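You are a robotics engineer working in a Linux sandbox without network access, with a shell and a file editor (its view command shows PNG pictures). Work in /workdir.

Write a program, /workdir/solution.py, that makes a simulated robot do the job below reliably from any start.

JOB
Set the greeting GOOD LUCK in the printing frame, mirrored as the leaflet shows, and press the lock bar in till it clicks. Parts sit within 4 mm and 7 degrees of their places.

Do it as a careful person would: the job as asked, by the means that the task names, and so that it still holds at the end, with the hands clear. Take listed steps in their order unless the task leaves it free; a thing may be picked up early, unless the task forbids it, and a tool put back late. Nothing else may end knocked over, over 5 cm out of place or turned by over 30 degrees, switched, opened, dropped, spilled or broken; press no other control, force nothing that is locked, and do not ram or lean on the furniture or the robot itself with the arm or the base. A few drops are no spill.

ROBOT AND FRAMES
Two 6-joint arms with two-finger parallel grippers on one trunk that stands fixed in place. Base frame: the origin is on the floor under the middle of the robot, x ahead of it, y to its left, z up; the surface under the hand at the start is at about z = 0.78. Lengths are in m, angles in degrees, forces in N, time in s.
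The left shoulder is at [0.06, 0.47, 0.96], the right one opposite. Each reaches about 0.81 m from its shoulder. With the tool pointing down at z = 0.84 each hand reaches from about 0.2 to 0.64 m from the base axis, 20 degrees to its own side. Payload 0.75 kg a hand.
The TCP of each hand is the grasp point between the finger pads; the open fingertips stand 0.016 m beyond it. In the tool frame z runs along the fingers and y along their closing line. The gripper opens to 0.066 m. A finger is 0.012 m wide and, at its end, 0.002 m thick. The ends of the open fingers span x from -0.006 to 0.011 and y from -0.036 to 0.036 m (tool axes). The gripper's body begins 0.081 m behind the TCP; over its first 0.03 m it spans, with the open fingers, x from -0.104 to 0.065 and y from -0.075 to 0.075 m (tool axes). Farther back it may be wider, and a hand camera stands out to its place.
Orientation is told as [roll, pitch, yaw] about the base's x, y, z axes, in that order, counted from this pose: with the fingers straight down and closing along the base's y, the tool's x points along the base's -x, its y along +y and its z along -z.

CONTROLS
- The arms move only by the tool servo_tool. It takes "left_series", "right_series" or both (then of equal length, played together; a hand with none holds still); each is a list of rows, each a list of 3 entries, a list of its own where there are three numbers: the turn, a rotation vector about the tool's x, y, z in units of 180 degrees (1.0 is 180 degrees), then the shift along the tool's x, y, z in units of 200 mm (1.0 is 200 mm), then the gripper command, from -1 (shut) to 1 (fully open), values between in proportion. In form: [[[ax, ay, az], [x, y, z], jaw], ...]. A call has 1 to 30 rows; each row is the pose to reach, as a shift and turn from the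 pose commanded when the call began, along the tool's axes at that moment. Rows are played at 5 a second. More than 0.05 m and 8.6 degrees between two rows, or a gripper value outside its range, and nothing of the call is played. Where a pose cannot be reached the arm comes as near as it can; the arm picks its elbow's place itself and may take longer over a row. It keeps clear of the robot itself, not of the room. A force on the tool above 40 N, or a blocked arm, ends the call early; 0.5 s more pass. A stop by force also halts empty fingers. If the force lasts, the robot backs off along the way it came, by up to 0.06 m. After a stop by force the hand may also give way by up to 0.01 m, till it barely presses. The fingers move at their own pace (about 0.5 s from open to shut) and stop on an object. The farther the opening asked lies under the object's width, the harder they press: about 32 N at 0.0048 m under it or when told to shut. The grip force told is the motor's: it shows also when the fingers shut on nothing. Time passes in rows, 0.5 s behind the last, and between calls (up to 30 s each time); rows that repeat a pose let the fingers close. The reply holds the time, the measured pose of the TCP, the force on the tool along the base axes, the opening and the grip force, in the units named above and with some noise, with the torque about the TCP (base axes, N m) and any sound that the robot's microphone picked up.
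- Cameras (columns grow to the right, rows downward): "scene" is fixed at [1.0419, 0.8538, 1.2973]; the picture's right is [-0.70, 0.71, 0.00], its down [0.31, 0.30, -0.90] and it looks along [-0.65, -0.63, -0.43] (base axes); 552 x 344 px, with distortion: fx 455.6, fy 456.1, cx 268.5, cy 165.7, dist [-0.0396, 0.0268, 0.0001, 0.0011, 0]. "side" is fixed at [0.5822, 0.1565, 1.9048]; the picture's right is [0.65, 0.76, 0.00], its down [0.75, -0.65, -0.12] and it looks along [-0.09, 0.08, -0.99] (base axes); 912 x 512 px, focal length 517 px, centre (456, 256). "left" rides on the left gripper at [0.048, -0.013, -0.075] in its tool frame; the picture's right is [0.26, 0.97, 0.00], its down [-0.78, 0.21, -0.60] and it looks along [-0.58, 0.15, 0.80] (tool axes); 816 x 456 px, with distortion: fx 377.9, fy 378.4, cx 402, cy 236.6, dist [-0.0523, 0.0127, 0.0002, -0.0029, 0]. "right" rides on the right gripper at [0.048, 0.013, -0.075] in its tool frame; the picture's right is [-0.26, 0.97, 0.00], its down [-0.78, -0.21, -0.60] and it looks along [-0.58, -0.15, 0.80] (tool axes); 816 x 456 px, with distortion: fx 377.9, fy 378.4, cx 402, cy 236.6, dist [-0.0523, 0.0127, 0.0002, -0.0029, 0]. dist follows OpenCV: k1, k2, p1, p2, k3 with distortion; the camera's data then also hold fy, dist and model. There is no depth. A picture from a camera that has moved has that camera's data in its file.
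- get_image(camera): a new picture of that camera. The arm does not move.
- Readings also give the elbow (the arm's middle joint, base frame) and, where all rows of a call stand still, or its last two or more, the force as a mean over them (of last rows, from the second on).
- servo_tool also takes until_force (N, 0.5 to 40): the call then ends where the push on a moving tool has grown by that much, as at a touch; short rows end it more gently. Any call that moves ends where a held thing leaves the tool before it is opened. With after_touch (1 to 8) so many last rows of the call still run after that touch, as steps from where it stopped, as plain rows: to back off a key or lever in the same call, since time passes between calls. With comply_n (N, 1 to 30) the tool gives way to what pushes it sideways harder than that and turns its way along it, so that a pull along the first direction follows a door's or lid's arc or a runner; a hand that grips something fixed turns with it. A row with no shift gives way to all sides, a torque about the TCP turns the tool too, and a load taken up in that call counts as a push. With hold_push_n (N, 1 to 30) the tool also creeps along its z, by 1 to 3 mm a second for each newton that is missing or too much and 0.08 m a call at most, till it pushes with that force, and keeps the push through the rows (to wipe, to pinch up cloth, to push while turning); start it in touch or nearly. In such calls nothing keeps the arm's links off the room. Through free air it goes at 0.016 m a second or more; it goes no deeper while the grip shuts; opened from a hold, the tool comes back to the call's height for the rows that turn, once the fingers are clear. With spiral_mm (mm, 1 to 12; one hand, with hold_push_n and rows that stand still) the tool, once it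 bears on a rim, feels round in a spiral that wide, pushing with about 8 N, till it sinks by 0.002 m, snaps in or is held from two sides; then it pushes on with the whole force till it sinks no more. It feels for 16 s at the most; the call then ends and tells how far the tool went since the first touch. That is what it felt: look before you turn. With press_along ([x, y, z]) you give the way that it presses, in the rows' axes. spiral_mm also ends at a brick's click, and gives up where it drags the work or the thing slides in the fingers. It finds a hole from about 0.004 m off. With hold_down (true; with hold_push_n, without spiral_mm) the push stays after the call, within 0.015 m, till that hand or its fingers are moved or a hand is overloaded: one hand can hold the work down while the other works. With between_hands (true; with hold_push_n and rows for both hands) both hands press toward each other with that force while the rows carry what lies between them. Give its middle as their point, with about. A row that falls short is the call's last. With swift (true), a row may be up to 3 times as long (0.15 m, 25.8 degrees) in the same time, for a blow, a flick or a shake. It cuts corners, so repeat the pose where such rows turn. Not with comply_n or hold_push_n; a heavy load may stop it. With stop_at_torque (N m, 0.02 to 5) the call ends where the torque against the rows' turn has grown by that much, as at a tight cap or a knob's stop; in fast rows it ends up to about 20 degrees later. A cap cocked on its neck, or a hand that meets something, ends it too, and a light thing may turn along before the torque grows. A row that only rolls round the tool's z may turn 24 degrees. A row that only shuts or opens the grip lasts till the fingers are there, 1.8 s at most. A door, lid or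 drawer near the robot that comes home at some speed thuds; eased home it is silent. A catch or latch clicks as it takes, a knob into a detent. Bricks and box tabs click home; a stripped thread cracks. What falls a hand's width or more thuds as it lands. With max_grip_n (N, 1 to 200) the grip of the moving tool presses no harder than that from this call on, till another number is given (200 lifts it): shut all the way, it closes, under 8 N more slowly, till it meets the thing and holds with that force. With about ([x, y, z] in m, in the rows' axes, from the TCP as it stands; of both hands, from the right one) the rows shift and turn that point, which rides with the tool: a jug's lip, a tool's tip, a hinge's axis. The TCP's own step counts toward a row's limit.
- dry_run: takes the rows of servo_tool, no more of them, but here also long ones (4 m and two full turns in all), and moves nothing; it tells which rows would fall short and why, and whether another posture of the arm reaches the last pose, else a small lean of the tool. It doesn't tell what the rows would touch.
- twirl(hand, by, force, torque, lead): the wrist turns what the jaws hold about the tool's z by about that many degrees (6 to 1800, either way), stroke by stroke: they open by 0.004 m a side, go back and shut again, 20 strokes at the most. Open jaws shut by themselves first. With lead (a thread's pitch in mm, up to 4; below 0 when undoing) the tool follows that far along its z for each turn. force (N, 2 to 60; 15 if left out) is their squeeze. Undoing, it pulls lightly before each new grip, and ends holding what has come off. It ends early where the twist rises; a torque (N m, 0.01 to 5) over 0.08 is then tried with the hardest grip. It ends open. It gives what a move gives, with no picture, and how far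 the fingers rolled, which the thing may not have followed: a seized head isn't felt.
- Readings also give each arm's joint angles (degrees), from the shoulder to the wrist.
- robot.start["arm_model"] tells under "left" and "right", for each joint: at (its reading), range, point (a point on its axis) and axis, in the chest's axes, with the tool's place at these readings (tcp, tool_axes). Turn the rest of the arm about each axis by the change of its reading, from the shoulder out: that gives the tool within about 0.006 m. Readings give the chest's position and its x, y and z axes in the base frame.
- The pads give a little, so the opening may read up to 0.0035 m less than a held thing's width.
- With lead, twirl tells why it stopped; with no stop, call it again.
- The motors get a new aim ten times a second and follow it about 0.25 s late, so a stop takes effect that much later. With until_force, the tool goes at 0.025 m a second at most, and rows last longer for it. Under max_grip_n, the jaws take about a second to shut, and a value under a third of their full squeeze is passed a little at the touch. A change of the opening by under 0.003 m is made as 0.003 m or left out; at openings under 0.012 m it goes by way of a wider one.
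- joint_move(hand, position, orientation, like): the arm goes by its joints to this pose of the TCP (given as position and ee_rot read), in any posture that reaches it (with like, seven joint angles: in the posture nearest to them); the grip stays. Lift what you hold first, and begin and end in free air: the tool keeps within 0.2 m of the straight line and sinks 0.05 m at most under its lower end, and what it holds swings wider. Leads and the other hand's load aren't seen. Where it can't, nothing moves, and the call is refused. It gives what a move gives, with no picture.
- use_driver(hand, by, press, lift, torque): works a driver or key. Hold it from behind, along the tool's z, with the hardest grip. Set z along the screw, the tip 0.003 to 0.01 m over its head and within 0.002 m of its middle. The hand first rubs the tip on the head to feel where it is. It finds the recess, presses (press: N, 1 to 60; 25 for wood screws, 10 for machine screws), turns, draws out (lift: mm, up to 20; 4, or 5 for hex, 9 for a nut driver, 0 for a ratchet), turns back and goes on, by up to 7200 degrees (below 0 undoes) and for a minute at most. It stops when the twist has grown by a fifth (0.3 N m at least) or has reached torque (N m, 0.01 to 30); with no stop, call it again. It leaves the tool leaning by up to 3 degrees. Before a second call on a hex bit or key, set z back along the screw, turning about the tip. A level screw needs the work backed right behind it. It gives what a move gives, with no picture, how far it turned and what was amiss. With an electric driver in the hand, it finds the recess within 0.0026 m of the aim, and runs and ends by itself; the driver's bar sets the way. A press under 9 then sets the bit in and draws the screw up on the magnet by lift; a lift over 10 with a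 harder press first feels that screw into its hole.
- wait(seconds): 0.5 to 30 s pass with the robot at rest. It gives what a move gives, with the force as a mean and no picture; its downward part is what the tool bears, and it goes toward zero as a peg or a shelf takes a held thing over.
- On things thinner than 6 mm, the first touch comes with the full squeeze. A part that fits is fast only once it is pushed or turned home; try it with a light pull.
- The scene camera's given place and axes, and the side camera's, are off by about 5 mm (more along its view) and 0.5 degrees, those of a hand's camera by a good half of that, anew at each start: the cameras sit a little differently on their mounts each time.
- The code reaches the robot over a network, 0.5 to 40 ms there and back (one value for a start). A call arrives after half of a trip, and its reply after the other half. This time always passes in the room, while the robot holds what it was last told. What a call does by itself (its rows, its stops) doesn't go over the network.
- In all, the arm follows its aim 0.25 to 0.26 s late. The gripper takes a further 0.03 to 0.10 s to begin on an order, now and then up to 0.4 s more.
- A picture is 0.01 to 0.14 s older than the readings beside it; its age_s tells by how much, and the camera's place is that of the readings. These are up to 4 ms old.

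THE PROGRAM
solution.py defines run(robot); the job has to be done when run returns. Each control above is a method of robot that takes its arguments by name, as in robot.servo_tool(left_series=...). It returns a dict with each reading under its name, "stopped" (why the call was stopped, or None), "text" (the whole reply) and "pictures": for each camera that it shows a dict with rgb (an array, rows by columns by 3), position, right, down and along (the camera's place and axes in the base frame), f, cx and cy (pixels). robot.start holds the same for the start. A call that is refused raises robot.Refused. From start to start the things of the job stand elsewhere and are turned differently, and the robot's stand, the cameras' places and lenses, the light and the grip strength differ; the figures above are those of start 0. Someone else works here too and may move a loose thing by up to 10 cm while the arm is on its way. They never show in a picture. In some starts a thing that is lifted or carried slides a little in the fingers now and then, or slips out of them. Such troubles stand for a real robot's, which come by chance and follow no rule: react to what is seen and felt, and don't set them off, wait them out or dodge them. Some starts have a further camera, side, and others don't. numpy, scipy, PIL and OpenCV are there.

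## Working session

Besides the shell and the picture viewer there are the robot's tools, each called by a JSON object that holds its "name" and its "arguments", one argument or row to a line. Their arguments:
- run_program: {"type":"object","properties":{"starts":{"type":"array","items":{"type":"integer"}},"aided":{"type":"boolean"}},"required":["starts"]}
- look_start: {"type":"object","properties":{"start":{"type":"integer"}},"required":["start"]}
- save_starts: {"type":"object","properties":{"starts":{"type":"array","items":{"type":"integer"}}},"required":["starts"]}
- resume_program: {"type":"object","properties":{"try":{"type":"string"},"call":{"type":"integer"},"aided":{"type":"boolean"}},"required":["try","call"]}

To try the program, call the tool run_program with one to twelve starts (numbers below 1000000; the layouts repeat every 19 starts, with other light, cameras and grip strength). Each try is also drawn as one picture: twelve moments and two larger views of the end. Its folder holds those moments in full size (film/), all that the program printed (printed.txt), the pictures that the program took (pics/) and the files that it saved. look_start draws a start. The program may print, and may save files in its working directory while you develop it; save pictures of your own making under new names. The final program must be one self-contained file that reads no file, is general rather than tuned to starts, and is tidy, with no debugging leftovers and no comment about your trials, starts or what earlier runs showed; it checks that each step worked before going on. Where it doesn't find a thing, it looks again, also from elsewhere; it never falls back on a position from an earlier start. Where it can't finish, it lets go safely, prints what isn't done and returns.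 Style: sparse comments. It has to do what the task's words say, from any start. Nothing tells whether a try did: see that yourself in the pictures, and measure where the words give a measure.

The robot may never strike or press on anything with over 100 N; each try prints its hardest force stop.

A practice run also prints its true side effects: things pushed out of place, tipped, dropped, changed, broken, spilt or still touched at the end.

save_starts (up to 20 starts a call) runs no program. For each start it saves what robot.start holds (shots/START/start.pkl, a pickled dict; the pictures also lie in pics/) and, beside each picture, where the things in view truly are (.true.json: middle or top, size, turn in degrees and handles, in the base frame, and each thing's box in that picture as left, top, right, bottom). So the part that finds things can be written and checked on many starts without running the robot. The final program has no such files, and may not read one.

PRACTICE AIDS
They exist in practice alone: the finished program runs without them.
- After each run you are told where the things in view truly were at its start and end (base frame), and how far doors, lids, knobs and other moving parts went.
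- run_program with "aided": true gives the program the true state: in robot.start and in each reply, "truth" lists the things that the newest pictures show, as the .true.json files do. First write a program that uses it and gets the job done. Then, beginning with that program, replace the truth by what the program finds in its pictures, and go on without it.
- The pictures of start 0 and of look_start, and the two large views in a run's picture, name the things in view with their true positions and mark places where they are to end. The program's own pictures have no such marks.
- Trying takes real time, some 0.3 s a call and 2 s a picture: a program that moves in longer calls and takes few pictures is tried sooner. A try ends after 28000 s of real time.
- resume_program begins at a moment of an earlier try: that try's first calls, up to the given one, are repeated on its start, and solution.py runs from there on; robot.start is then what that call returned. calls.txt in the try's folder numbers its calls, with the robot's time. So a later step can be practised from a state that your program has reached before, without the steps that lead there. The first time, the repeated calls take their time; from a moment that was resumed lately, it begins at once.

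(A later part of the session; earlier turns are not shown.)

```bash
cd /workdir; cat src/5_find.py
```

```text
# ---------------------------------------------------------------- finding things

class Chart:
    """The table seen from above, put together from several views."""

    def __init__(self, views, middle, size, cell):
        self.views, self.cell = views, cell
        self.shape = tuple(np.ceil(np.array(size) / cell / 8).astype(int) * 8)
        self.corner = np.array(middle[:2]) - (np.array(self.shape) - 1) * cell / 2
        self.places = self.corner + cell * np.moveaxis(np.indices(self.shape), 0, -1)

    def flatten(self, view, image, height):
        coarse = self.corner + self.cell * (8 * np.moveaxis(np.indices(np.array(self.shape) // 8 + 2), 0, -1) - 4.5)
        pixels = view.project(np.dstack([coarse, np.full(coarse.shape[:2], height)])).astype(np.float32)
        pixels = cv2.resize(pixels, None, fx=8, fy=8)[8:-8, 8:-8]
        return cv2.remap(image, pixels, None, cv2.INTER_LINEAR)

    def colours(self, height):
        """The logarithms of red, green and blue, as the median over the views."""
        layers = np.array([self.flatten(view, np.dstack([view.image, view.free]).astype(np.float32), height)
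                           for view in self.views])
        seen = layers[..., 3:] > 0.99
        ranked = np.sort(np.where(seen, layers[..., :3], 1), axis=0)
        return np.log(np.take_along_axis(ranked, np.maximum(seen.sum(0) - 1, 0)[None] // 2, 0)[0] + 0.03)

    def relief(self, floor):
        """How surely something stands above the board's height, and the height of its top."""
        details, heights = [], floor + np.arange(0, 60, 2.5) * MM
        for view in self.views:
            tone = cv2.GaussianBlur(np.log(view.image + 0.03), (0, 0), 1)
            tone -= cv2.blur(tone, (15, 15))
            tone /= np.sqrt(cv2.blur(dot(tone, tone), (9, 9)) + 0.04 ** 2)[..., None]
            details.append(np.dstack([tone, np.ones_like(tone[..., 0])])
                           * cv2.erode(view.free, np.ones((9, 9)))[..., None])
        agreement = []
        for height in heights:
            total = squares = 0
            for view, detail in zip(self.views, details):
                layer = self.flatten(view, detail, height)
                total, squares = total + layer, squares + layer * layer
            pairs = total * total - squares
            agreement.append(cv2.GaussianBlur(pairs[..., :3].sum(2) / np.maximum(pairs[..., 3], 4),
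                                              (0, 0), 5 * MM / self.cell))
        low, high = np.split(np.array(agreement), [6])
        return high.max(0) - low[:5].max(0), heights[6 + high.argmax(0)]

    def covered(self, boxes, margin):
        mask = np.zeros(self.shape, np.uint8)
        for at, half in boxes:
            corners = (apply(at, grid(*[(-1, 1)] * 3) * (half + margin))[:, :2] - self.corner) / self.cell
            cv2.fillConvexPoly(mask, cv2.convexHull(np.round(corners[:, ::-1]).astype(np.int32)), 1)
        return mask > 0

    def peaks(self, score, count, apart):
        score, found = score.copy(), []
        for _ in range(count):
            cell = np.unravel_index(score.argmax(), self.shape)
            found.append(cell)
            score[length(self.places - self.places[cell]) < apart] = -np.inf
        return found

    def rectangles(self, score, size, rim, count, yaws=np.arange(0, 180, 3) * DEG):
        """Places and yaws of rectangles that score higher than the rim around them."""
        reach = int((length(np.array(size[:2])) / 2 + rim) / self.cell)
        offsets = self.cell * (np.moveaxis(np.indices((2 * reach + 1,) * 2), 0, -1) - reach)
        results = []
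        for yaw in yaws:
            outside = (np.abs(offsets @ about(Z, yaw)[:2, :2]) - np.array(size[:2]) / 2).max(-1)
            inside = outside < 0
            around = ~inside & (outside < rim)
            results.append(cv2.filter2D(score.astype(np.float32), -1, inside / inside.sum() - around / around.sum()))
        results = np.array(results)
        return [(self.places[cell], yaws[results[:, cell[0], cell[1]].argmax()])
                for cell in self.peaks(results.max(0), count, 25 * MM)]


def nearest_views(views, point, count=7):
    showing = [view for view in views if view.shows(view.project(point))]
    return sorted(showing, key=lambda view: length(origin(view.at) - point))[:count]


def edge_maps(view):
    """For eight directions, how near each pixel is to an edge across that direction."""
    if view.edge_maps is None:
        tone = cv2.GaussianBlur(np.sqrt(view.image + 0.01), (0, 0), 1)
        across, down = (cv2.Sobel(tone, -1, *order) / (5 * view.grain) for order in ((1, 0), (0, 1)))
        xx, xy, yy = dot(across, across), dot(across, down), dot(down, down)
        maps = []
        for angle in np.arange(8) * np.pi / 8:
            swing = (xx - yy) / 2 * np.cos(2 * angle) + xy * np.sin(2 * angle)
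            power = np.sqrt(np.abs((xx + yy) / 2 + swing)) - np.sqrt(np.abs((xx + yy) / 2 - swing))
            power = cv2.GaussianBlur(np.sqrt(np.clip((power - 0.5) / 5, 0, 1)), (0, 0), 1.2)
            maps.append(np.round((power - 0.3) * 100) * view.free)
        view.edge_maps = np.array(maps, np.int8)
    return view.edge_maps


def search(views, name, centre, turns, spread, others, pivot=0 * Z):
    """The best fitting body of that name among the turns, with its pivot near the centre; and its support."""
    shape = SHAPES[name]
    some = np.linspace(0, len(shape.points) - 1, 48 if name == 'block' else 110).astype(int)
    points, directions = (part[some] @ transposed(turns) for part in (shape.points - pivot, shape.directions))
    shifts = grid(*[np.linspace(-far, far, 1 + 2 * round(far / (2 * MM))) for far in spread])
    score = np.zeros((len(turns), len(shifts)))
    views = nearest_views(views, centre)
    for view in views:
        eye = (origin(view.at) - centre) @ turns + pivot
        facing = dot(shape.normals[some], (eye[:, None] - shape.points[some])[:, :, None]) > 0
        seen = np.where(shape.ridges[some], facing.any(-1), facing.all(-1))
        pixels = view.project(centre + points)
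        along = view.project(centre + points + directions * MM) - pixels
        bins = np.round(np.arctan2(along[..., 0], -along[..., 1]) * 8 / np.pi).astype(int) % 8
        maps = edge_maps(view)
        strides = np.array([1, maps.shape[2]])
        seen &= ((pixels >= 0) & (pixels < maps.shape[:0:-1])).all(-1)
        index = bins * maps[0].size + np.round(pixels).astype(int) @ strides - 2 * maps.size * ~seen
        moves = np.round(view.project(centre + shifts) - view.project(centre)).astype(int) @ strides
        for k, spots in enumerate(index):
            score[k] += maps.take(spots[:, None] + moves, mode='clip').sum(0, dtype=np.int32)
    best = (None, 0)
    for _ in range(2 if views else 0):
        k, shift = np.unravel_index(score.argmax(), score.shape)
        score[length(rotvec(turns @ turns[k].T)) < 13 * DEG] = -np.inf
        body = Body(name, pose(turns[k], centre + shifts[shift] - turns[k] @ pivot))
        refine(views, [body], others, (4, 3, 2, 2))
        share, count = support(views, body, others)
        best = max(best, (body, share * (count > 40)), key=lambda found: found[1])
    return best


def polish(views, body, others):
    """Refines a poorly fitting body from nearby poses too, and keeps the best fit."""
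    best = (support(views, body, others)[0], body.at, body.stretch)
    for step in np.tile(np.vstack([np.eye(6), -np.eye(6)])[::-1], (2, 1)) * np.repeat([3 * MM, 10 * DEG], 3):
        if best[0] < 0.85:
            body.expect(best[1] @ nudged(np.eye(4), step), LOOSE)
            refine(views, [body], others, (4, 3, 2))
            best = max(best, (support(views, body, others)[0], body.at, body.stretch), key=lambda fit: fit[0])
    share, body.at, body.stretch = best
    return share


def paint(views, body, points):
    """The logarithm of the colour that most views see at these points of a body."""
    colours = [[np.zeros(3)]]
    for view in nearest_views(views, body.centre):
        pixels = view.project(apply(body.at, points))
        colours.append(sample(view.image, pixels[None])[0][view.shows(pixels)])
    return np.log(np.median(np.vstack(colours), 0) + 0.03)


def letter_patterns():
    """Every letter in four turns, each also slightly askew, at 2 px a millimetre."""
    names, patterns = [], []
    for letter, quarter, skew in itertools.product(LETTERS, range(4), (-8, 0, 8)):
        warp = cv2.getRotationMatrix2D((139.5, 139.5), -90 * quarter - skew, 1)
        image = cv2.warpAffine(draw_letter(letter).astype(np.float32), warp, (280, 280))
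        image = cv2.resize(cv2.GaussianBlur(image, (0, 0), 6), (56, 56), interpolation=cv2.INTER_AREA)
        names.append((letter, (90 * quarter + skew) * DEG))
        patterns.append(image)
    return names, np.array(patterns)


PATTERN_NAMES, PATTERNS = letter_patterns()
FACES = np.array([AXES, about(X, np.pi / 2), about(X, -np.pi / 2), about(Y, np.pi / 2), about(Y, -np.pi / 2),
                  about(X, np.pi)])


def read_face(views, body, face, others):
    """How well a letter matches one face of a block, that letter and the block's pose; None if unseen."""
    plane = body.at @ pose(face, face[:, 2] * (np.abs(face[:, 2]) @ body.half + RELIEF * (0.8 - (body.name == 'block') / 2)))
    points = apply(plane, np.c_[grid(*[(np.arange(56) - 27.5) * MM / 2] * 2)[:, ::-1], np.zeros(56 * 56)])
    total = weight = parallax = 0
    for view in views:
        sight = origin(view.at) - origin(plane)
        slant, pixels = unit(sight) @ plane[:3, 2], view.project(points)
        if slant > 0.3 and view.shows(pixels).mean() > 0.97 and not view.hidden(origin(plane)[None], others)[0]:
            colours = sample(view.image, pixels.reshape(56, 56, 2))
            share = slant ** 4 / length(sight) ** 2
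            total = total + share * np.log((colours[..., 2] + 0.03) / (colours[..., 0] + 0.03))
            parallax = parallax + share * unit(sight) @ axes(plane) / slant
            weight += share
    if not weight:
        return None
    walls = np.round(np.outer(np.linspace(-0.2, 0.8, 9), parallax[1::-1] / weight) * RELIEF / (MM / 2)).astype(int)
    patterns = np.max([np.roll(PATTERNS, wall, (1, 2)) for wall in np.unique(walls, axis=0)], 0)
    patterns = patterns[:, 6:-6, 6:-6].reshape(len(patterns), -1)
    windows = np.lib.stride_tricks.sliding_window_view(total / weight, (44, 44)).reshape(169, -1)
    windows = windows - windows.mean(1, keepdims=True)
    match = windows @ unit(patterns - patterns.mean(1, keepdims=True)).T / np.maximum(length(windows), 0.12 * 44)[:, None]
    place, best = np.unravel_index(match.argmax(), match.shape)
    letter, angle = PATTERN_NAMES[best]
    shift = np.r_[(place % 13 - 6) * MM / 2, (place // 13 - 6) * MM / 2, -BLOCK_HEIGHT / 2 - 0.8 * RELIEF]
    return match.max(), letter, plane @ pose(about(Z, angle), shift)


def read_block(views, body, others):
    """The block as a letter if one of its faces shows one, else as it was."""
    others = [other for other in others if other is not body]
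    readings = [read_face(views, body, face, others) for face in FACES]
    for match, letter, at in sorted(filter(None, readings), key=lambda reading: -reading[0])[:2]:
        for _ in range(2 if match > 0.55 else 0):
            block = Body(letter, at)
            near = nearest_views(views, block.centre)
            refine(near, [block], others, (4, 3, 2, 2))
            match, letter, at = read_face(views, block, AXES, others) or (0, letter, at)
            if (match > 0.75 and letter == block.name and support(near, block, others)[0] > 0.55
                    and abs(at[:3, 1] @ block.at[:3, 1]) > 0.9):
                return block
    return body


def misread(view, body, others):
    """Whether a close view clearly shows another letter on a block, or its letter turned."""
    match, letter, at = read_face([view], body, AXES, [other for other in others if other is not body]) or (0, '', None)
    return match > 0.88 and (letter != body.name or (at[:3, 1] @ body.at[:3, 1]) ** (1 + (letter == 'O')) < 0.7)


def leaning(angles, directions):
    return np.array([AXES] + [turn(angle * DEG * about(Z, way * DEG)[:, 0])
                              for angle in angles for way in range(0, 360, 360 // directions)])


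def find_board(views):
    chart = Chart(views, (0.42, 0), (0.6, 1.1), 3 * MM)
    colours = chart.colours(TABLE_HEIGHT + BOARD[2])
    green = np.clip(colours[..., 1] - colours[..., 0], -0.1, 0.25)
    (place, yaw), = chart.rectangles(green, BOARD, 20 * MM, 1, yaws=np.arange(-30, 30, 1.5) * DEG)
    board = Body('board', pose(about(Z, yaw), np.r_[place, TABLE_HEIGHT + BOARD[2] / 2]),
                 np.r_[10 * MM, 10 * MM, 2 * MM, 0.02 * DEG, 0.02 * DEG, 3 * DEG])
    refine(views, [board], reaches=(8, 5, 3, 2))
    return board if support(views, board, [])[0] > 0.5 else None


def find_leaflet(views, board):
    """The white sheet that stands beyond the board's left end."""
    steps = grid(np.arange(-150, -40, 3) * MM, np.arange(255, 360, 3) * MM, np.arange(-9, 10, 1.5) * DEG)
    poses = pose(about(Z, steps[:, 2]) @ about(Y, -LEAFLET_SLOPE),
                 board.centre + np.c_[steps[:, :2], np.full(len(steps), 2 * MM - BOARD[2] / 2)])
    along = np.linspace(5, 150, 14)[:, None] * MM
    points, inward = np.vstack([1.6 * along * X, along * Y]), np.repeat([Y, X], len(along), 0) * 3 * MM
    score = np.zeros(len(poses))
    for view in views:
        inside, outside = (view.project(apply(poses, points + side * inward)) for side in (1, -1))
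        blue = np.log(cv2.blur(view.image[..., 2], (3, 3)) + 0.03)
        score += (np.clip(sample(blue, inside) - sample(blue, outside), -0.2, 0.2)
                  * view.shows(inside) * view.shows(outside)).sum(1)
    leaflet = Body('leaflet', poses[score.argmax()], np.r_[4 * MM, 4 * MM, MM, 0.1 * DEG, 0.3 * DEG, 2 * DEG])
    refine(views, [leaflet], reaches=(6, 4, 3, 2))
    share, count = support(views, leaflet, [])
    return leaflet if share > 0.55 and count > 30 else None


def find_frame(chart, colours, floor, others):
    """The frame, on either side of its red stripe."""
    found = (None, 0.5)
    for place, yaw in chart.rectangles(np.clip(colours[..., 0] - colours[..., 1], 0.1, 0.9), STRIPE, 4 * MM, 3):
        for facing in about(Z, yaw + np.array([0, np.pi])):
            turns = leaning((5, 10), 8)[:, None] @ facing @ about(Z, np.array([-1.5, 0, 1.5]) * DEG)
            centre = np.r_[place, floor + 12 * MM] - STRIPE_PLACE[1] * facing[:, 1]
            frame, share = search(chart.views, 'frame', centre, turns.reshape(-1, 3, 3), [2 * MM, 2 * MM, 4 * MM], others)
            if share > found[1] and has_its_colour(chart.views, frame):
                found = (frame, share)
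        if found[1] > 0.75:
            break
    return found[0]


def find_bar(name, chart, colours, raised, floor, others):
    """The spacer by its brown wood, the lock by its brass knob."""
    red, green, blue = np.moveaxis(colours, 2, 0)
    if name == 'spacer':
        brown = np.where(cv2.dilate(raised, np.ones((7, 7))) > 0.1, np.clip(red - green, 0.1, 0.6), 0.1)
        spots = [spot for cue in (brown, np.clip(raised, 0, 0.4)) for spot in chart.rectangles(cue, SPACER, 12 * MM, 3)]
        angles, pivot = grid(range(-30, 31, 15), range(-15, 16, 5), range(-2, 3, 2)), 0 * Z
    else:
        spots = chart.rectangles(np.clip(green - blue, 0.35, 1), KNOB, 6 * MM, 3)
        angles, pivot = grid(range(-120, 121, 15), range(-12, 13, 6), np.arange(-7.5, 8, 2.5)), KNOB[2] * Z
    found = (None, 0.5)
    for place, yaw in spots:
        turns = about(Z, yaw) @ Rotation.from_euler('xyz', angles, degrees=True).as_matrix()
        bar, share = search(chart.views, name, np.r_[place, floor + 18 * MM], turns, [8 * MM, 8 * MM, 12 * MM], others, pivot)
        if share > found[1] and has_its_colour(chart.views, bar):
            found = (bar, share)
        if found[1] > 0.7:
            break
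    return found[0]


def has_its_colour(views, body):
    along = np.outer(np.linspace(-1, 1, 9), X)
    if body.name == 'lock':
        knob = paint(views, body, along * 10 * MM + Z * 13 * MM)
        ends = paint(views, body, along[[0, 1, -2, -1]] * 40 * MM)
        return knob[0] - knob[2] > ends[0] - ends[2] + 0.25 and ends[0] - ends[2] < 0.3
    if body.name == 'frame':
        return paint(views, body, along * 30 * MM + STRIPE_PLACE) @ [1, -1, 0] > 0.3
    red, green, blue = paint(views, body, along * 0.8 * body.half)
    return red - green > 0.12 if body.name == 'spacer' else red - blue > 0.1


def find_block(views, centre, others):
    best = (None, 0.45)
    flat = about(Z, np.arange(0, 90, 7.5) * DEG)
    for turns in (flat, (leaning((15, 30), 12)[1:, None] @ flat).reshape(-1, 3, 3)):
        block, share = search(views, 'block', centre, turns, [8 * MM, 8 * MM, 6 * MM], others)
        if share > 0.25:
            letter = read_block(views, block, others)
            if letter is not block:
                return letter
            if share > best[1] and has_its_colour(views, block):
                best = (block, share)
    return best[0]


def find_things(views, middle, size, bodies, wanted, leaflet):
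    """Adds to the bodies the wanted frame and bars, and all blocks, that stand in this area."""
    floor = bodies[0].centre[2] - BOARD[2] / 2
    chart = Chart(views, middle, size, 1.5 * MM)
    raised, tops = chart.relief(floor)
    colours = chart.colours(floor + 22 * MM)
    raised *= (chart.places[..., 0] > TABLE_EDGE + 20 * MM) & ~chart.covered([leaflet], 0)

    def unexplained():
        parts = [box for body in bodies[1:] for box in body.boxes()[body.name == 'frame':]]
        return raised * ~chart.covered(parts, 4 * MM)

    for name in wanted:
        body = (find_frame(chart, colours, floor, bodies) if name == 'frame'
                else find_bar(name, chart, colours, unexplained(), floor, bodies))
        bodies += [body] if body else []
    wooden = cv2.dilate(cv2.blur(colours[..., 0] - colours[..., 2], (9, 9)), np.ones((5, 5))) > 0.1
    for cell in chart.peaks(unexplained() * wooden, 30, 18 * MM):
        if unexplained()[cell] > 0.18:
            block = find_block(views, np.r_[chart.places[cell], tops[cell] - 12 * MM], bodies)
            if block and block.centre[2] > floor + 7 * MM and clearance(
                    block.centre[None, None], 6 * MM, [box for body in bodies for box in body.boxes()])[0] > 0:
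                bodies.append(block)
```

```bash
cd /workdir; cat src/6_plan.py src/7_shop.py
```

```text
# ---------------------------------------------------------------- planning

PUSH = 1.2 * MM
DIP = 5 * DEG
MOVE_COST = 3.0
HALF_TURN = pose(about(Z, np.pi))


def pack():
    """The parts in the leaflet's order, each with its place in the frame."""
    slots, top = [], POCKET[1] / 2
    for row in (ROWS[0], ['spacer'], ROWS[1], ['lock']):
        right = POCKET[0] / 2
        for name in row:
            half = SHAPES[name].half
            slots.append((name, np.array([(right - half[0]) * (len(row) > 1), top - half[1], half[2]])))
            right -= 2 * half[0]
        top -= 2 * half[1]
    return slots


SLOTS = pack()
SPACER_SLOT = len(ROWS[0])
PARTS = {name for name, _ in SLOTS}


def slot_poses(slot):
    name, place = SLOTS[slot]
    return pose(place=place) @ np.array([np.eye(4), HALF_TURN][:1 + (name in ('O', 'spacer', 'lock'))])


def grasps(body):
    """Hand poses in the body's frame, and for each the width between the fingers."""
    if body.name == 'frame':
        holds = [(axis, side * axis * (FRAME + POCKET) / 4 + along * np.cross(Z, axis) + 4 * MM * Z,
                  axis @ (FRAME - POCKET) / 2) for axis in (X, Y) for side in (-1, 1) for along in (-0.025, 0, 0.025)]
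    elif body.name == 'lock':
        holds = [(X, np.array([0, aside, 8.8]) * MM, KNOB[0]) for aside in (0, -3, 3)]
        holds += [(Y, 9 * MM * Z, KNOB[1]), (Z, KNOB[2] / 2 * Z, LOCK[2] + KNOB[2])]
    elif body.name == 'spacer':
        holds = [(Y, 0 * Z, SPACER[1]), (Z, 0 * Z, SPACER[2])]
    else:
        holds = [(axis, 2.5 * MM * Z, 2 * body.half @ axis) for axis in (X, Y)]
        holds.append((Z, RELIEF / 2 * Z, BLOCK_HEIGHT + RELIEF))
    hands, widths = [], []
    for (axis, point, width), side in itertools.product(holds, (-1, 1)):
        across = np.roll(axis, 1)
        level = np.c_[across, side * axis, np.cross(across, side * axis)]
        turned = pose(about(axis, np.arange(0, 360, 7.5) * DEG) @ level, point)
        if body.name == 'lock' and axis is X:
            turned = shifted(turned, 3 * MM * np.abs(turned[:, 1, 2:3]) * Z)
        points, radii = hand_balls(width + JAW_PLAY)
        turned = turned[clearance(apply(turned, points), radii, body.boxes(np.eye(4))) > 1.2 * MM]
        hands.append(turned)
        widths += [width] * len(turned)
    return np.concatenate(hands), np.array(widths)


def above(hands, height):
    """Where hands come from to reach these poses without sweeping their pads sideways."""
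    closing = hands[..., :3, 1]
    return shifted(hands, height * unit(Z - closing * closing[..., 2:]))


def effort(arm, hands, openings, boxes):
    """What it costs to bring the hand down to these poses; infinite where it can't be done."""
    shape = hands.shape[:-2]
    hands, openings = hands.reshape(-1, 4, 4), np.broadcast_to(openings, shape).ravel()
    cost, lean = np.full(len(hands), np.inf), np.arccos(np.clip(-hands[:, 2, 2], -1, 1))
    some = np.flatnonzero(lean < 56 * DEG)
    tall = [(at, half) for at, half in boxes if at[2, 3] + np.abs(at[2, :3]) @ half > TABLE_HEIGHT + 0.1]
    if len(some):
        leeway = np.minimum(*(arm.leeway(arm.joints(above(hands[some], up))) for up in (0, HOVER)))
        some, leeway = some[leeway > 2 * DEG], leeway[leeway > 2 * DEG]
        for first in range(0, len(some), 1000):
            batch = some[first:first + 1000]
            gap = np.minimum(arm.room(hands[batch], openings[batch], boxes),
                             arm.room(above(hands[batch], HOVER), FULL_OPENING, tall) - 2 * MM)
            camera_low = np.minimum(hands[batch, 2, 0], 0)
            cost[batch] = np.where(gap > 1.2 * MM, (lean[batch] / (45 * DEG)) ** 2 + 2 * camera_low ** 2
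                                   + 2 * np.exp(-gap / (2.5 * MM))
                                   + 1.5 * np.exp(-leeway[first:first + 1000] / (7 * DEG)), np.inf)
    return cost.reshape(shape)


def free_poses(body, board, boxes, rests):
    """Poses in which the body could stand on the board, clear of the boxes."""
    reach = BOARD[:2] / 2 - 30 * MM
    places = apply(board.at, grid(np.linspace(-reach[0], reach[0], 17), np.linspace(-reach[1], reach[1], 45),
                                  [BOARD[2] / 2]))
    score = clearance(places[:, None] + 8 * MM * Z, 0, boxes, 55 * MM) - 0.02 * length(places - board.centre)
    spots = []
    while len(spots) < 16 and score.max() > 18 * MM:
        spots.append(places[score.argmax()])
        score[length(places - spots[-1]) < 50 * MM] = 0
    turns = (about(Z, np.arange(0, 360, 22.5) * DEG)[:, None] @ rests).reshape(-1, 3, 3)
    lift = -(turns[:, 2] @ body.hull.T).min(1)
    poses = pose(turns, np.reshape(spots, (-1, 1, 3)) + lift[:, None] * Z).reshape(-1, 4, 4)
    hulls = apply(poses, body.hull)
    inside = (np.abs(apply(inverse(board.at), hulls))[..., :2] < BOARD[:2] / 2 - 8 * MM).all((1, 2))
    return poses[inside & (clearance(hulls, 0, boxes) > 10 * MM)]


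def first_move(costs, goals):
    """The first of the cheapest pick-and-place moves that lead from pose 0 to a goal.

    The costs are by arm, pose and grasp; the goals follow pose 0.
    Gives the cost of all the moves, and the first one's arm, grasp and end pose.
    """
    rest = np.where(np.arange(1, costs.shape[1]) <= goals, 0, np.inf)
    for _ in range(3):
        carry = (costs[:, 1:] + rest[:, None]).min(1) + MOVE_COST
        rest = np.minimum(rest, (costs[:, 1:] + carry[:, None]).min((0, 2)))
    totals = costs[:, 0] + carry
    arm, grasp = np.unravel_index(totals.argmin(), totals.shape)
    return totals.min(), arm, grasp, 1 + (costs[arm, 1:, grasp] + rest).argmin()


# ---------------------------------------------------------------- keeping track

TABLE = (pose(place=(TABLE_EDGE + 0.4, 0, TABLE_HEIGHT - 0.05)), np.array([0.4, 1, 0.05]))
STAND = [(pose(place=(-0.1, 0, 0.8)), np.array([0.3, 0.7, 0.048])),
         *((pose(place=(0.06, y, 0.9)), np.array([0.1, 0.1, 0.11])) for y in (-0.47, 0.47))]
SHIFTS = grid(*[np.arange(-3, 4) * MM] * 2, np.arange(-3, 4, 1.5) * MM, [0], [0], [0])
SLIDES = grid(*[np.arange(-7, 8) * MM] * 2, [0], [0], [0], np.arange(-6, 7) * DEG)
MOVES = grid(*[np.arange(-6, 7) * MM] * 2, [-MM, 0, MM], [0], [0], np.arange(-12, 13, 3) * DEG)
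SLIPS = grid(np.arange(-6, 7) * MM, [0], np.arange(-3, 8) * MM, [0], np.arange(-18, 19, 3) * DEG, [0])


class Workshop:
    """The arms, the things at rest, and the looks that keep their poses up to date."""

    def __init__(self, robot):
        self.robot = robot
        self.arms = [Arm(robot, name) for name in ('left', 'right')]
        self.bodies = []
        self.leaflet = (pose(place=(0.5, 0.45, 0.9)), np.array([0.22, 0.29, 0.15]))
        self.active = None
        self.failed = []

    def find(self, name):
        return next((body for body in self.bodies if body.name == name), None)

    def boxes(self, *without):
        return [TABLE, *STAND, self.leaflet,
                *(box for body in self.bodies if body not in without for box in body.boxes())]

    def contents(self):
        frame = self.find('frame')
        return [body for body in self.bodies if frame and body is not frame and body.name != 'board'
                and (np.abs(origin(inverse(frame.at) @ body.at)) < [*FRAME[:2] / 2 - 3 * MM, 0.06]).all()]

    def expect_at_rest(self, body, lenience=1):
        """Sets a body flat on the board or in the frame if it nearly stands so."""
        frame, board = self.find('frame'), self.find('board')
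        carrier = frame if body in self.contents() else None
        ground = frame.at if carrier else board.at @ pose(place=BOARD[2] / 2 * Z)
        local = inverse(ground) @ body.at
        up = np.round(local[2, :3]) @ axes(local).T
        level = pose(turn(np.cross(up, Z)) @ axes(local), origin(local))
        gap = apply(level, body.hull)[:, 2].min()
        if body is board:
            body.expect(body.anchor, FIXED)
        elif abs(up[2] - 1) < 0.001 * lenience ** 2 and abs(gap) < 1.5 * MM * lenience:
            body.expect(ground @ shifted(level, -gap * Z), SLIDING if body is frame else STANDING * (1 + bool(carrier)),
                        carrier=carrier)
        else:
            body.expect(body.at, np.maximum(SEEN, SLIDING * (body is frame)), carrier=carrier)

    def level(self, views, body):
        """Sets a body flat unless the pictures speak against it."""
        share, at = support(views, body, self.bodies)[0], body.at
        self.expect_at_rest(body, 3)
        refine(views, [body], self.bodies, (4, 3, 2))
        if support(views, body, self.bodies)[0] < share - 0.1:
            body.at = at

    def park(self, arm):
        arm.drift = np.eye(4)
        arm.travel(pose(DOWN, (0.2, 0.4 * arm.side, 1.08)), self.boxes())

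    def travel(self, arm, goal):
        if self.active not in (None, arm):
            self.park(self.active)
        self.active, arm.drift = arm, np.eye(4)
        self.failed.append(goal)
        arm.travel(goal, self.boxes())
        self.failed.pop()

    def photo(self, arm):
        return View(arm, self.robot.get_image(camera=arm.name)['pictures'][arm.name])

    def tour(self, stops):
        views = []
        for arm, spot, eye, roll in stops:
            hand, arm.jaw = arm.viewpoint(spot, eye, self.boxes(), roll), FULL_OPENING
            if hand is not None and (self.active is not arm or arm.route(hand, self.boxes()) is not None):
                self.travel(arm, hand)
                views.append(self.photo(arm))
        return views

    def sweep(self):
        """Views of the whole board and of the table around it."""
        views, middle = [], self.find('board').centre
        for arm in sorted(self.arms, key=lambda arm: arm is not self.active):
            spots = [middle + [x, y * arm.side, 0.01] for x, y in (
                (0.15, 0), (0.15, 0.12), (0.15, 0.24), (0.05, 0.26), (0.05, 0.13), (0.04, 0.01),
                (-0.08, 0.01), (-0.08, 0.13), (-0.08, 0.26))]
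            views += self.tour((arm, spot, spot + [-0.03, 0, 0.24], roll) for spot, roll in
                               zip(spots, (150, 110, 150, 100, 140, 80, 20, -40, -100)))
        return views

    def survey(self):
        """Calibrates both arms and their cameras on the table, and finds the things."""
        for arm in self.arms:
            if arm.command is None:
                arm.jump(arm.q - np.array([0, 14, 0, 0, 0, 0]) * DEG)
        self.park(self.arms[1])
        views = []
        for arm in self.arms:
            side = np.array([1, arm.side, 1])
            views += self.tour((arm, side * (*spot, TABLE_HEIGHT), side * eye, roll) for spot, eye, roll in (
                ((0.38, 0.15), (0.3, 0.22, 1.18), -120), ((0.4, 0), (0.36, 0.05, 1.16), -40),
                ((0.38, -0.1), (0.22, 0.02, 1.16), 40), ((0.42, 0.12), (0.4, 0.1, 1.18), 140)))
            find_fingers(arm, [view for view in views if view.arm is arm])
        calibrate(views, match_features(views))
        board = find_board(views)
        if board is None:
            raise Trouble('the board is not to be seen')
        self.bodies = [board]
        self.note_leaflet(views)
        views += self.sweep()
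        pairs = match_features(views)
        calibrate(views, pairs)
        board.anchor = shifted(board.at, (TABLE_HEIGHT + BOARD[2] / 2 - board.centre[2]) * Z)
        board.doubt[2] = 0.3 * MM
        refine(views, [board], [], (8, 5, 3, 2, 2), True, self.arms, pairs)
        board.expect(board.at, FIXED)
        self.note_leaflet(views)
        self.take_stock(views, board.centre + 0.02 * X, (0.4, 0.68))

    def note_leaflet(self, views):
        board = self.find('board')
        sheet = find_leaflet(views[:8], board) or find_leaflet(views, board)
        if sheet:
            self.leaflet = (sheet.boxes()[0][0], LEAFLET / 2 + 8 * MM)
        else:
            self.leaflet = (pose(about(Y, -LEAFLET_SLOPE), board.centre + [-0.005, 0.5, 0.13]),
                            np.array([0.18, 0.235, 0.05]))

    def track(self, views, bodies, solids, sought=None):
        """Fits the cameras to the bodies and these to the pictures; gives those that don't show."""
        frame = self.find('frame')
        group = [frame, *self.contents()] if frame in bodies else []
        bodies = list(dict.fromkeys(group + bodies))
        for body in bodies:
            self.expect_at_rest(body)
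        for view in views:
            view.at = shifted(view.at, -best_step([view], bodies, solids, SHIFTS, 0 * Z)[:3])
        if group:
            frame.at = nudged(frame.at, best_step(views, group, solids, SLIDES, frame.centre))
            for body in group[1:]:
                body.at = body.expected
        if sought not in (None, frame):
            sought.doubt = SOUGHT
            sought.at = nudged(sought.at, best_step(views, [sought], solids, MOVES, sought.centre))
        refine(views, bodies, solids, (5, 3, 2, 2), cameras=True)
        hits = {body: edge_hits(nearest_views(views, body.centre) or views, body, solids) for body in bodies}
        if group and len(hits[frame]) < 60:
            hits[frame] = np.concatenate([hits[body] for body in group])
        missing = [body for body in bodies if hits[body].sum() < max(0.55 * len(hits[body]), 8 * (body is sought))]
        for body in bodies:
            if body in missing or body.name == 'board':
                body.at = body.expected
        return missing

    def take_stock(self, views, middle, size):
        """Checks the things known in an area, forgets those that are gone and finds the others."""
        board, *inside = [body for body in self.bodies if body.name == 'board'
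                          or (np.abs(body.centre - middle)[:2] < np.array(size) / 2).all()]
        gone = self.track(views, [board, *inside], self.bodies) if inside else []
        self.bodies = [body for body in self.bodies if body not in inside or not (body in gone or body.name == 'block')]
        known = self.bodies + [arm.load for arm in self.arms if arm.load]
        wanted = [name for name in ('frame', 'spacer', 'lock') if name not in [body.name for body in known]]
        find_things(views, middle, size, self.bodies, wanted, self.leaflet)
        for body in [body for body in self.bodies if body not in known]:
            near = nearest_views(views, body.centre)
            share = polish(near, body, self.bodies)
            self.level(near, body)
            body.elastic = False
            afloat = apply(body.at, body.hull)[:, 2].min() > board.centre[2] + BOARD[2] and body not in self.contents()
            twins = [other for other in self.bodies if other.name == body.name != 'block']
            if body.name == 'block' and (share < 0.66 or afloat):
                self.bodies.remove(body)
            elif len(twins) > max(1, ''.join(ROWS).count(body.name)):
                twin = min(twins, key=lambda twin: (twin.at[2, 2] > 0.7) + np.mean([*edge_hits(views, twin, self.bodies), 0]))
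                twin.name, twin.shape, twin.stretch = 'block', SHAPES['block'], twin.half / SHAPES['block'].half

    def scan(self, middle, radius, heading=0.0):
        """Looks at an area from four sides and from above, and takes stock of it."""
        middle = np.r_[middle[:2], TABLE_HEIGHT + 0.015]
        arm = min(self.arms, key=lambda arm: length(arm.shoulder - middle))
        ways = np.insert(about(Z, heading + np.arange(4) * np.pi / 2)[:, :, 0], 2, 0.4 * Z, 0)
        views = self.tour((arm, middle + way * [1, 1, 0] * radius / 4, middle + 0.11 * way + (0.09 + 1.2 * radius) * Z, None)
                          for way in ways)
        if len(views) > 2:
            self.take_stock(views, middle, (2 * radius, 2 * radius))

    def look(self, arm, sought=None):
        """Corrects the poses of the hand, of the things near it and of what it holds.

        Tells whether the held thing, if any, is seen in the fingers.
        """
        view, solids = self.photo(arm), list(self.bodies)
        if arm.load:
            arm.load.at = arm.hand() @ arm.held
            solids.append(arm.load)
        near = [body for body in self.bodies if length(body.centre - origin(arm.hand())) < 0.13 + length(body.half)]
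        if sought in self.track([view], near, solids, sought):
            raise Trouble(f'the {sought.name} is not where it was', sought.centre)
        arm.drift = view.at @ inverse(arm.camera(view.q))
        if sought and sought.name != 'frame':
            self.level([view], sought)
            if sought.name in LETTERS and misread(view, sought, self.bodies):
                self.bodies.remove(sought)
                raise Trouble(f'the {sought.name} was misread', sought.centre)
        return not arm.load or self.check_hold(arm, view)

    def check_hold(self, arm, view):
        hand, load, fits = arm.hand(), arm.load, []
        firm = HELD * [1, 1, 1, 1, 0.08 if load.name == 'lock' else 1, 1]  # the rounded knob shows its roll poorly
        for doubt, handicap in ((firm, 0), (SLIPPED, 0.1)):
            load.expect(hand @ arm.held, doubt, axes(hand))
            if handicap:
                slips = (SLIPS.reshape(-1, 2, 3) @ axes(hand).T).reshape(-1, 6)
                load.at = nudged(load.at, best_step([view], [load], self.bodies, slips, load.centre))
            refine([view], [load], self.bodies, (5, 3, 2, 2))
            fits.append((support([view], load, self.bodies)[0] - handicap, load.at))
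        share, load.at = max(fits, key=lambda fit: fit[0])
        seen = share > (0.62 if load.name in LETTERS else 0.5)
        if seen:
            arm.held = inverse(hand) @ load.at
        return seen
```

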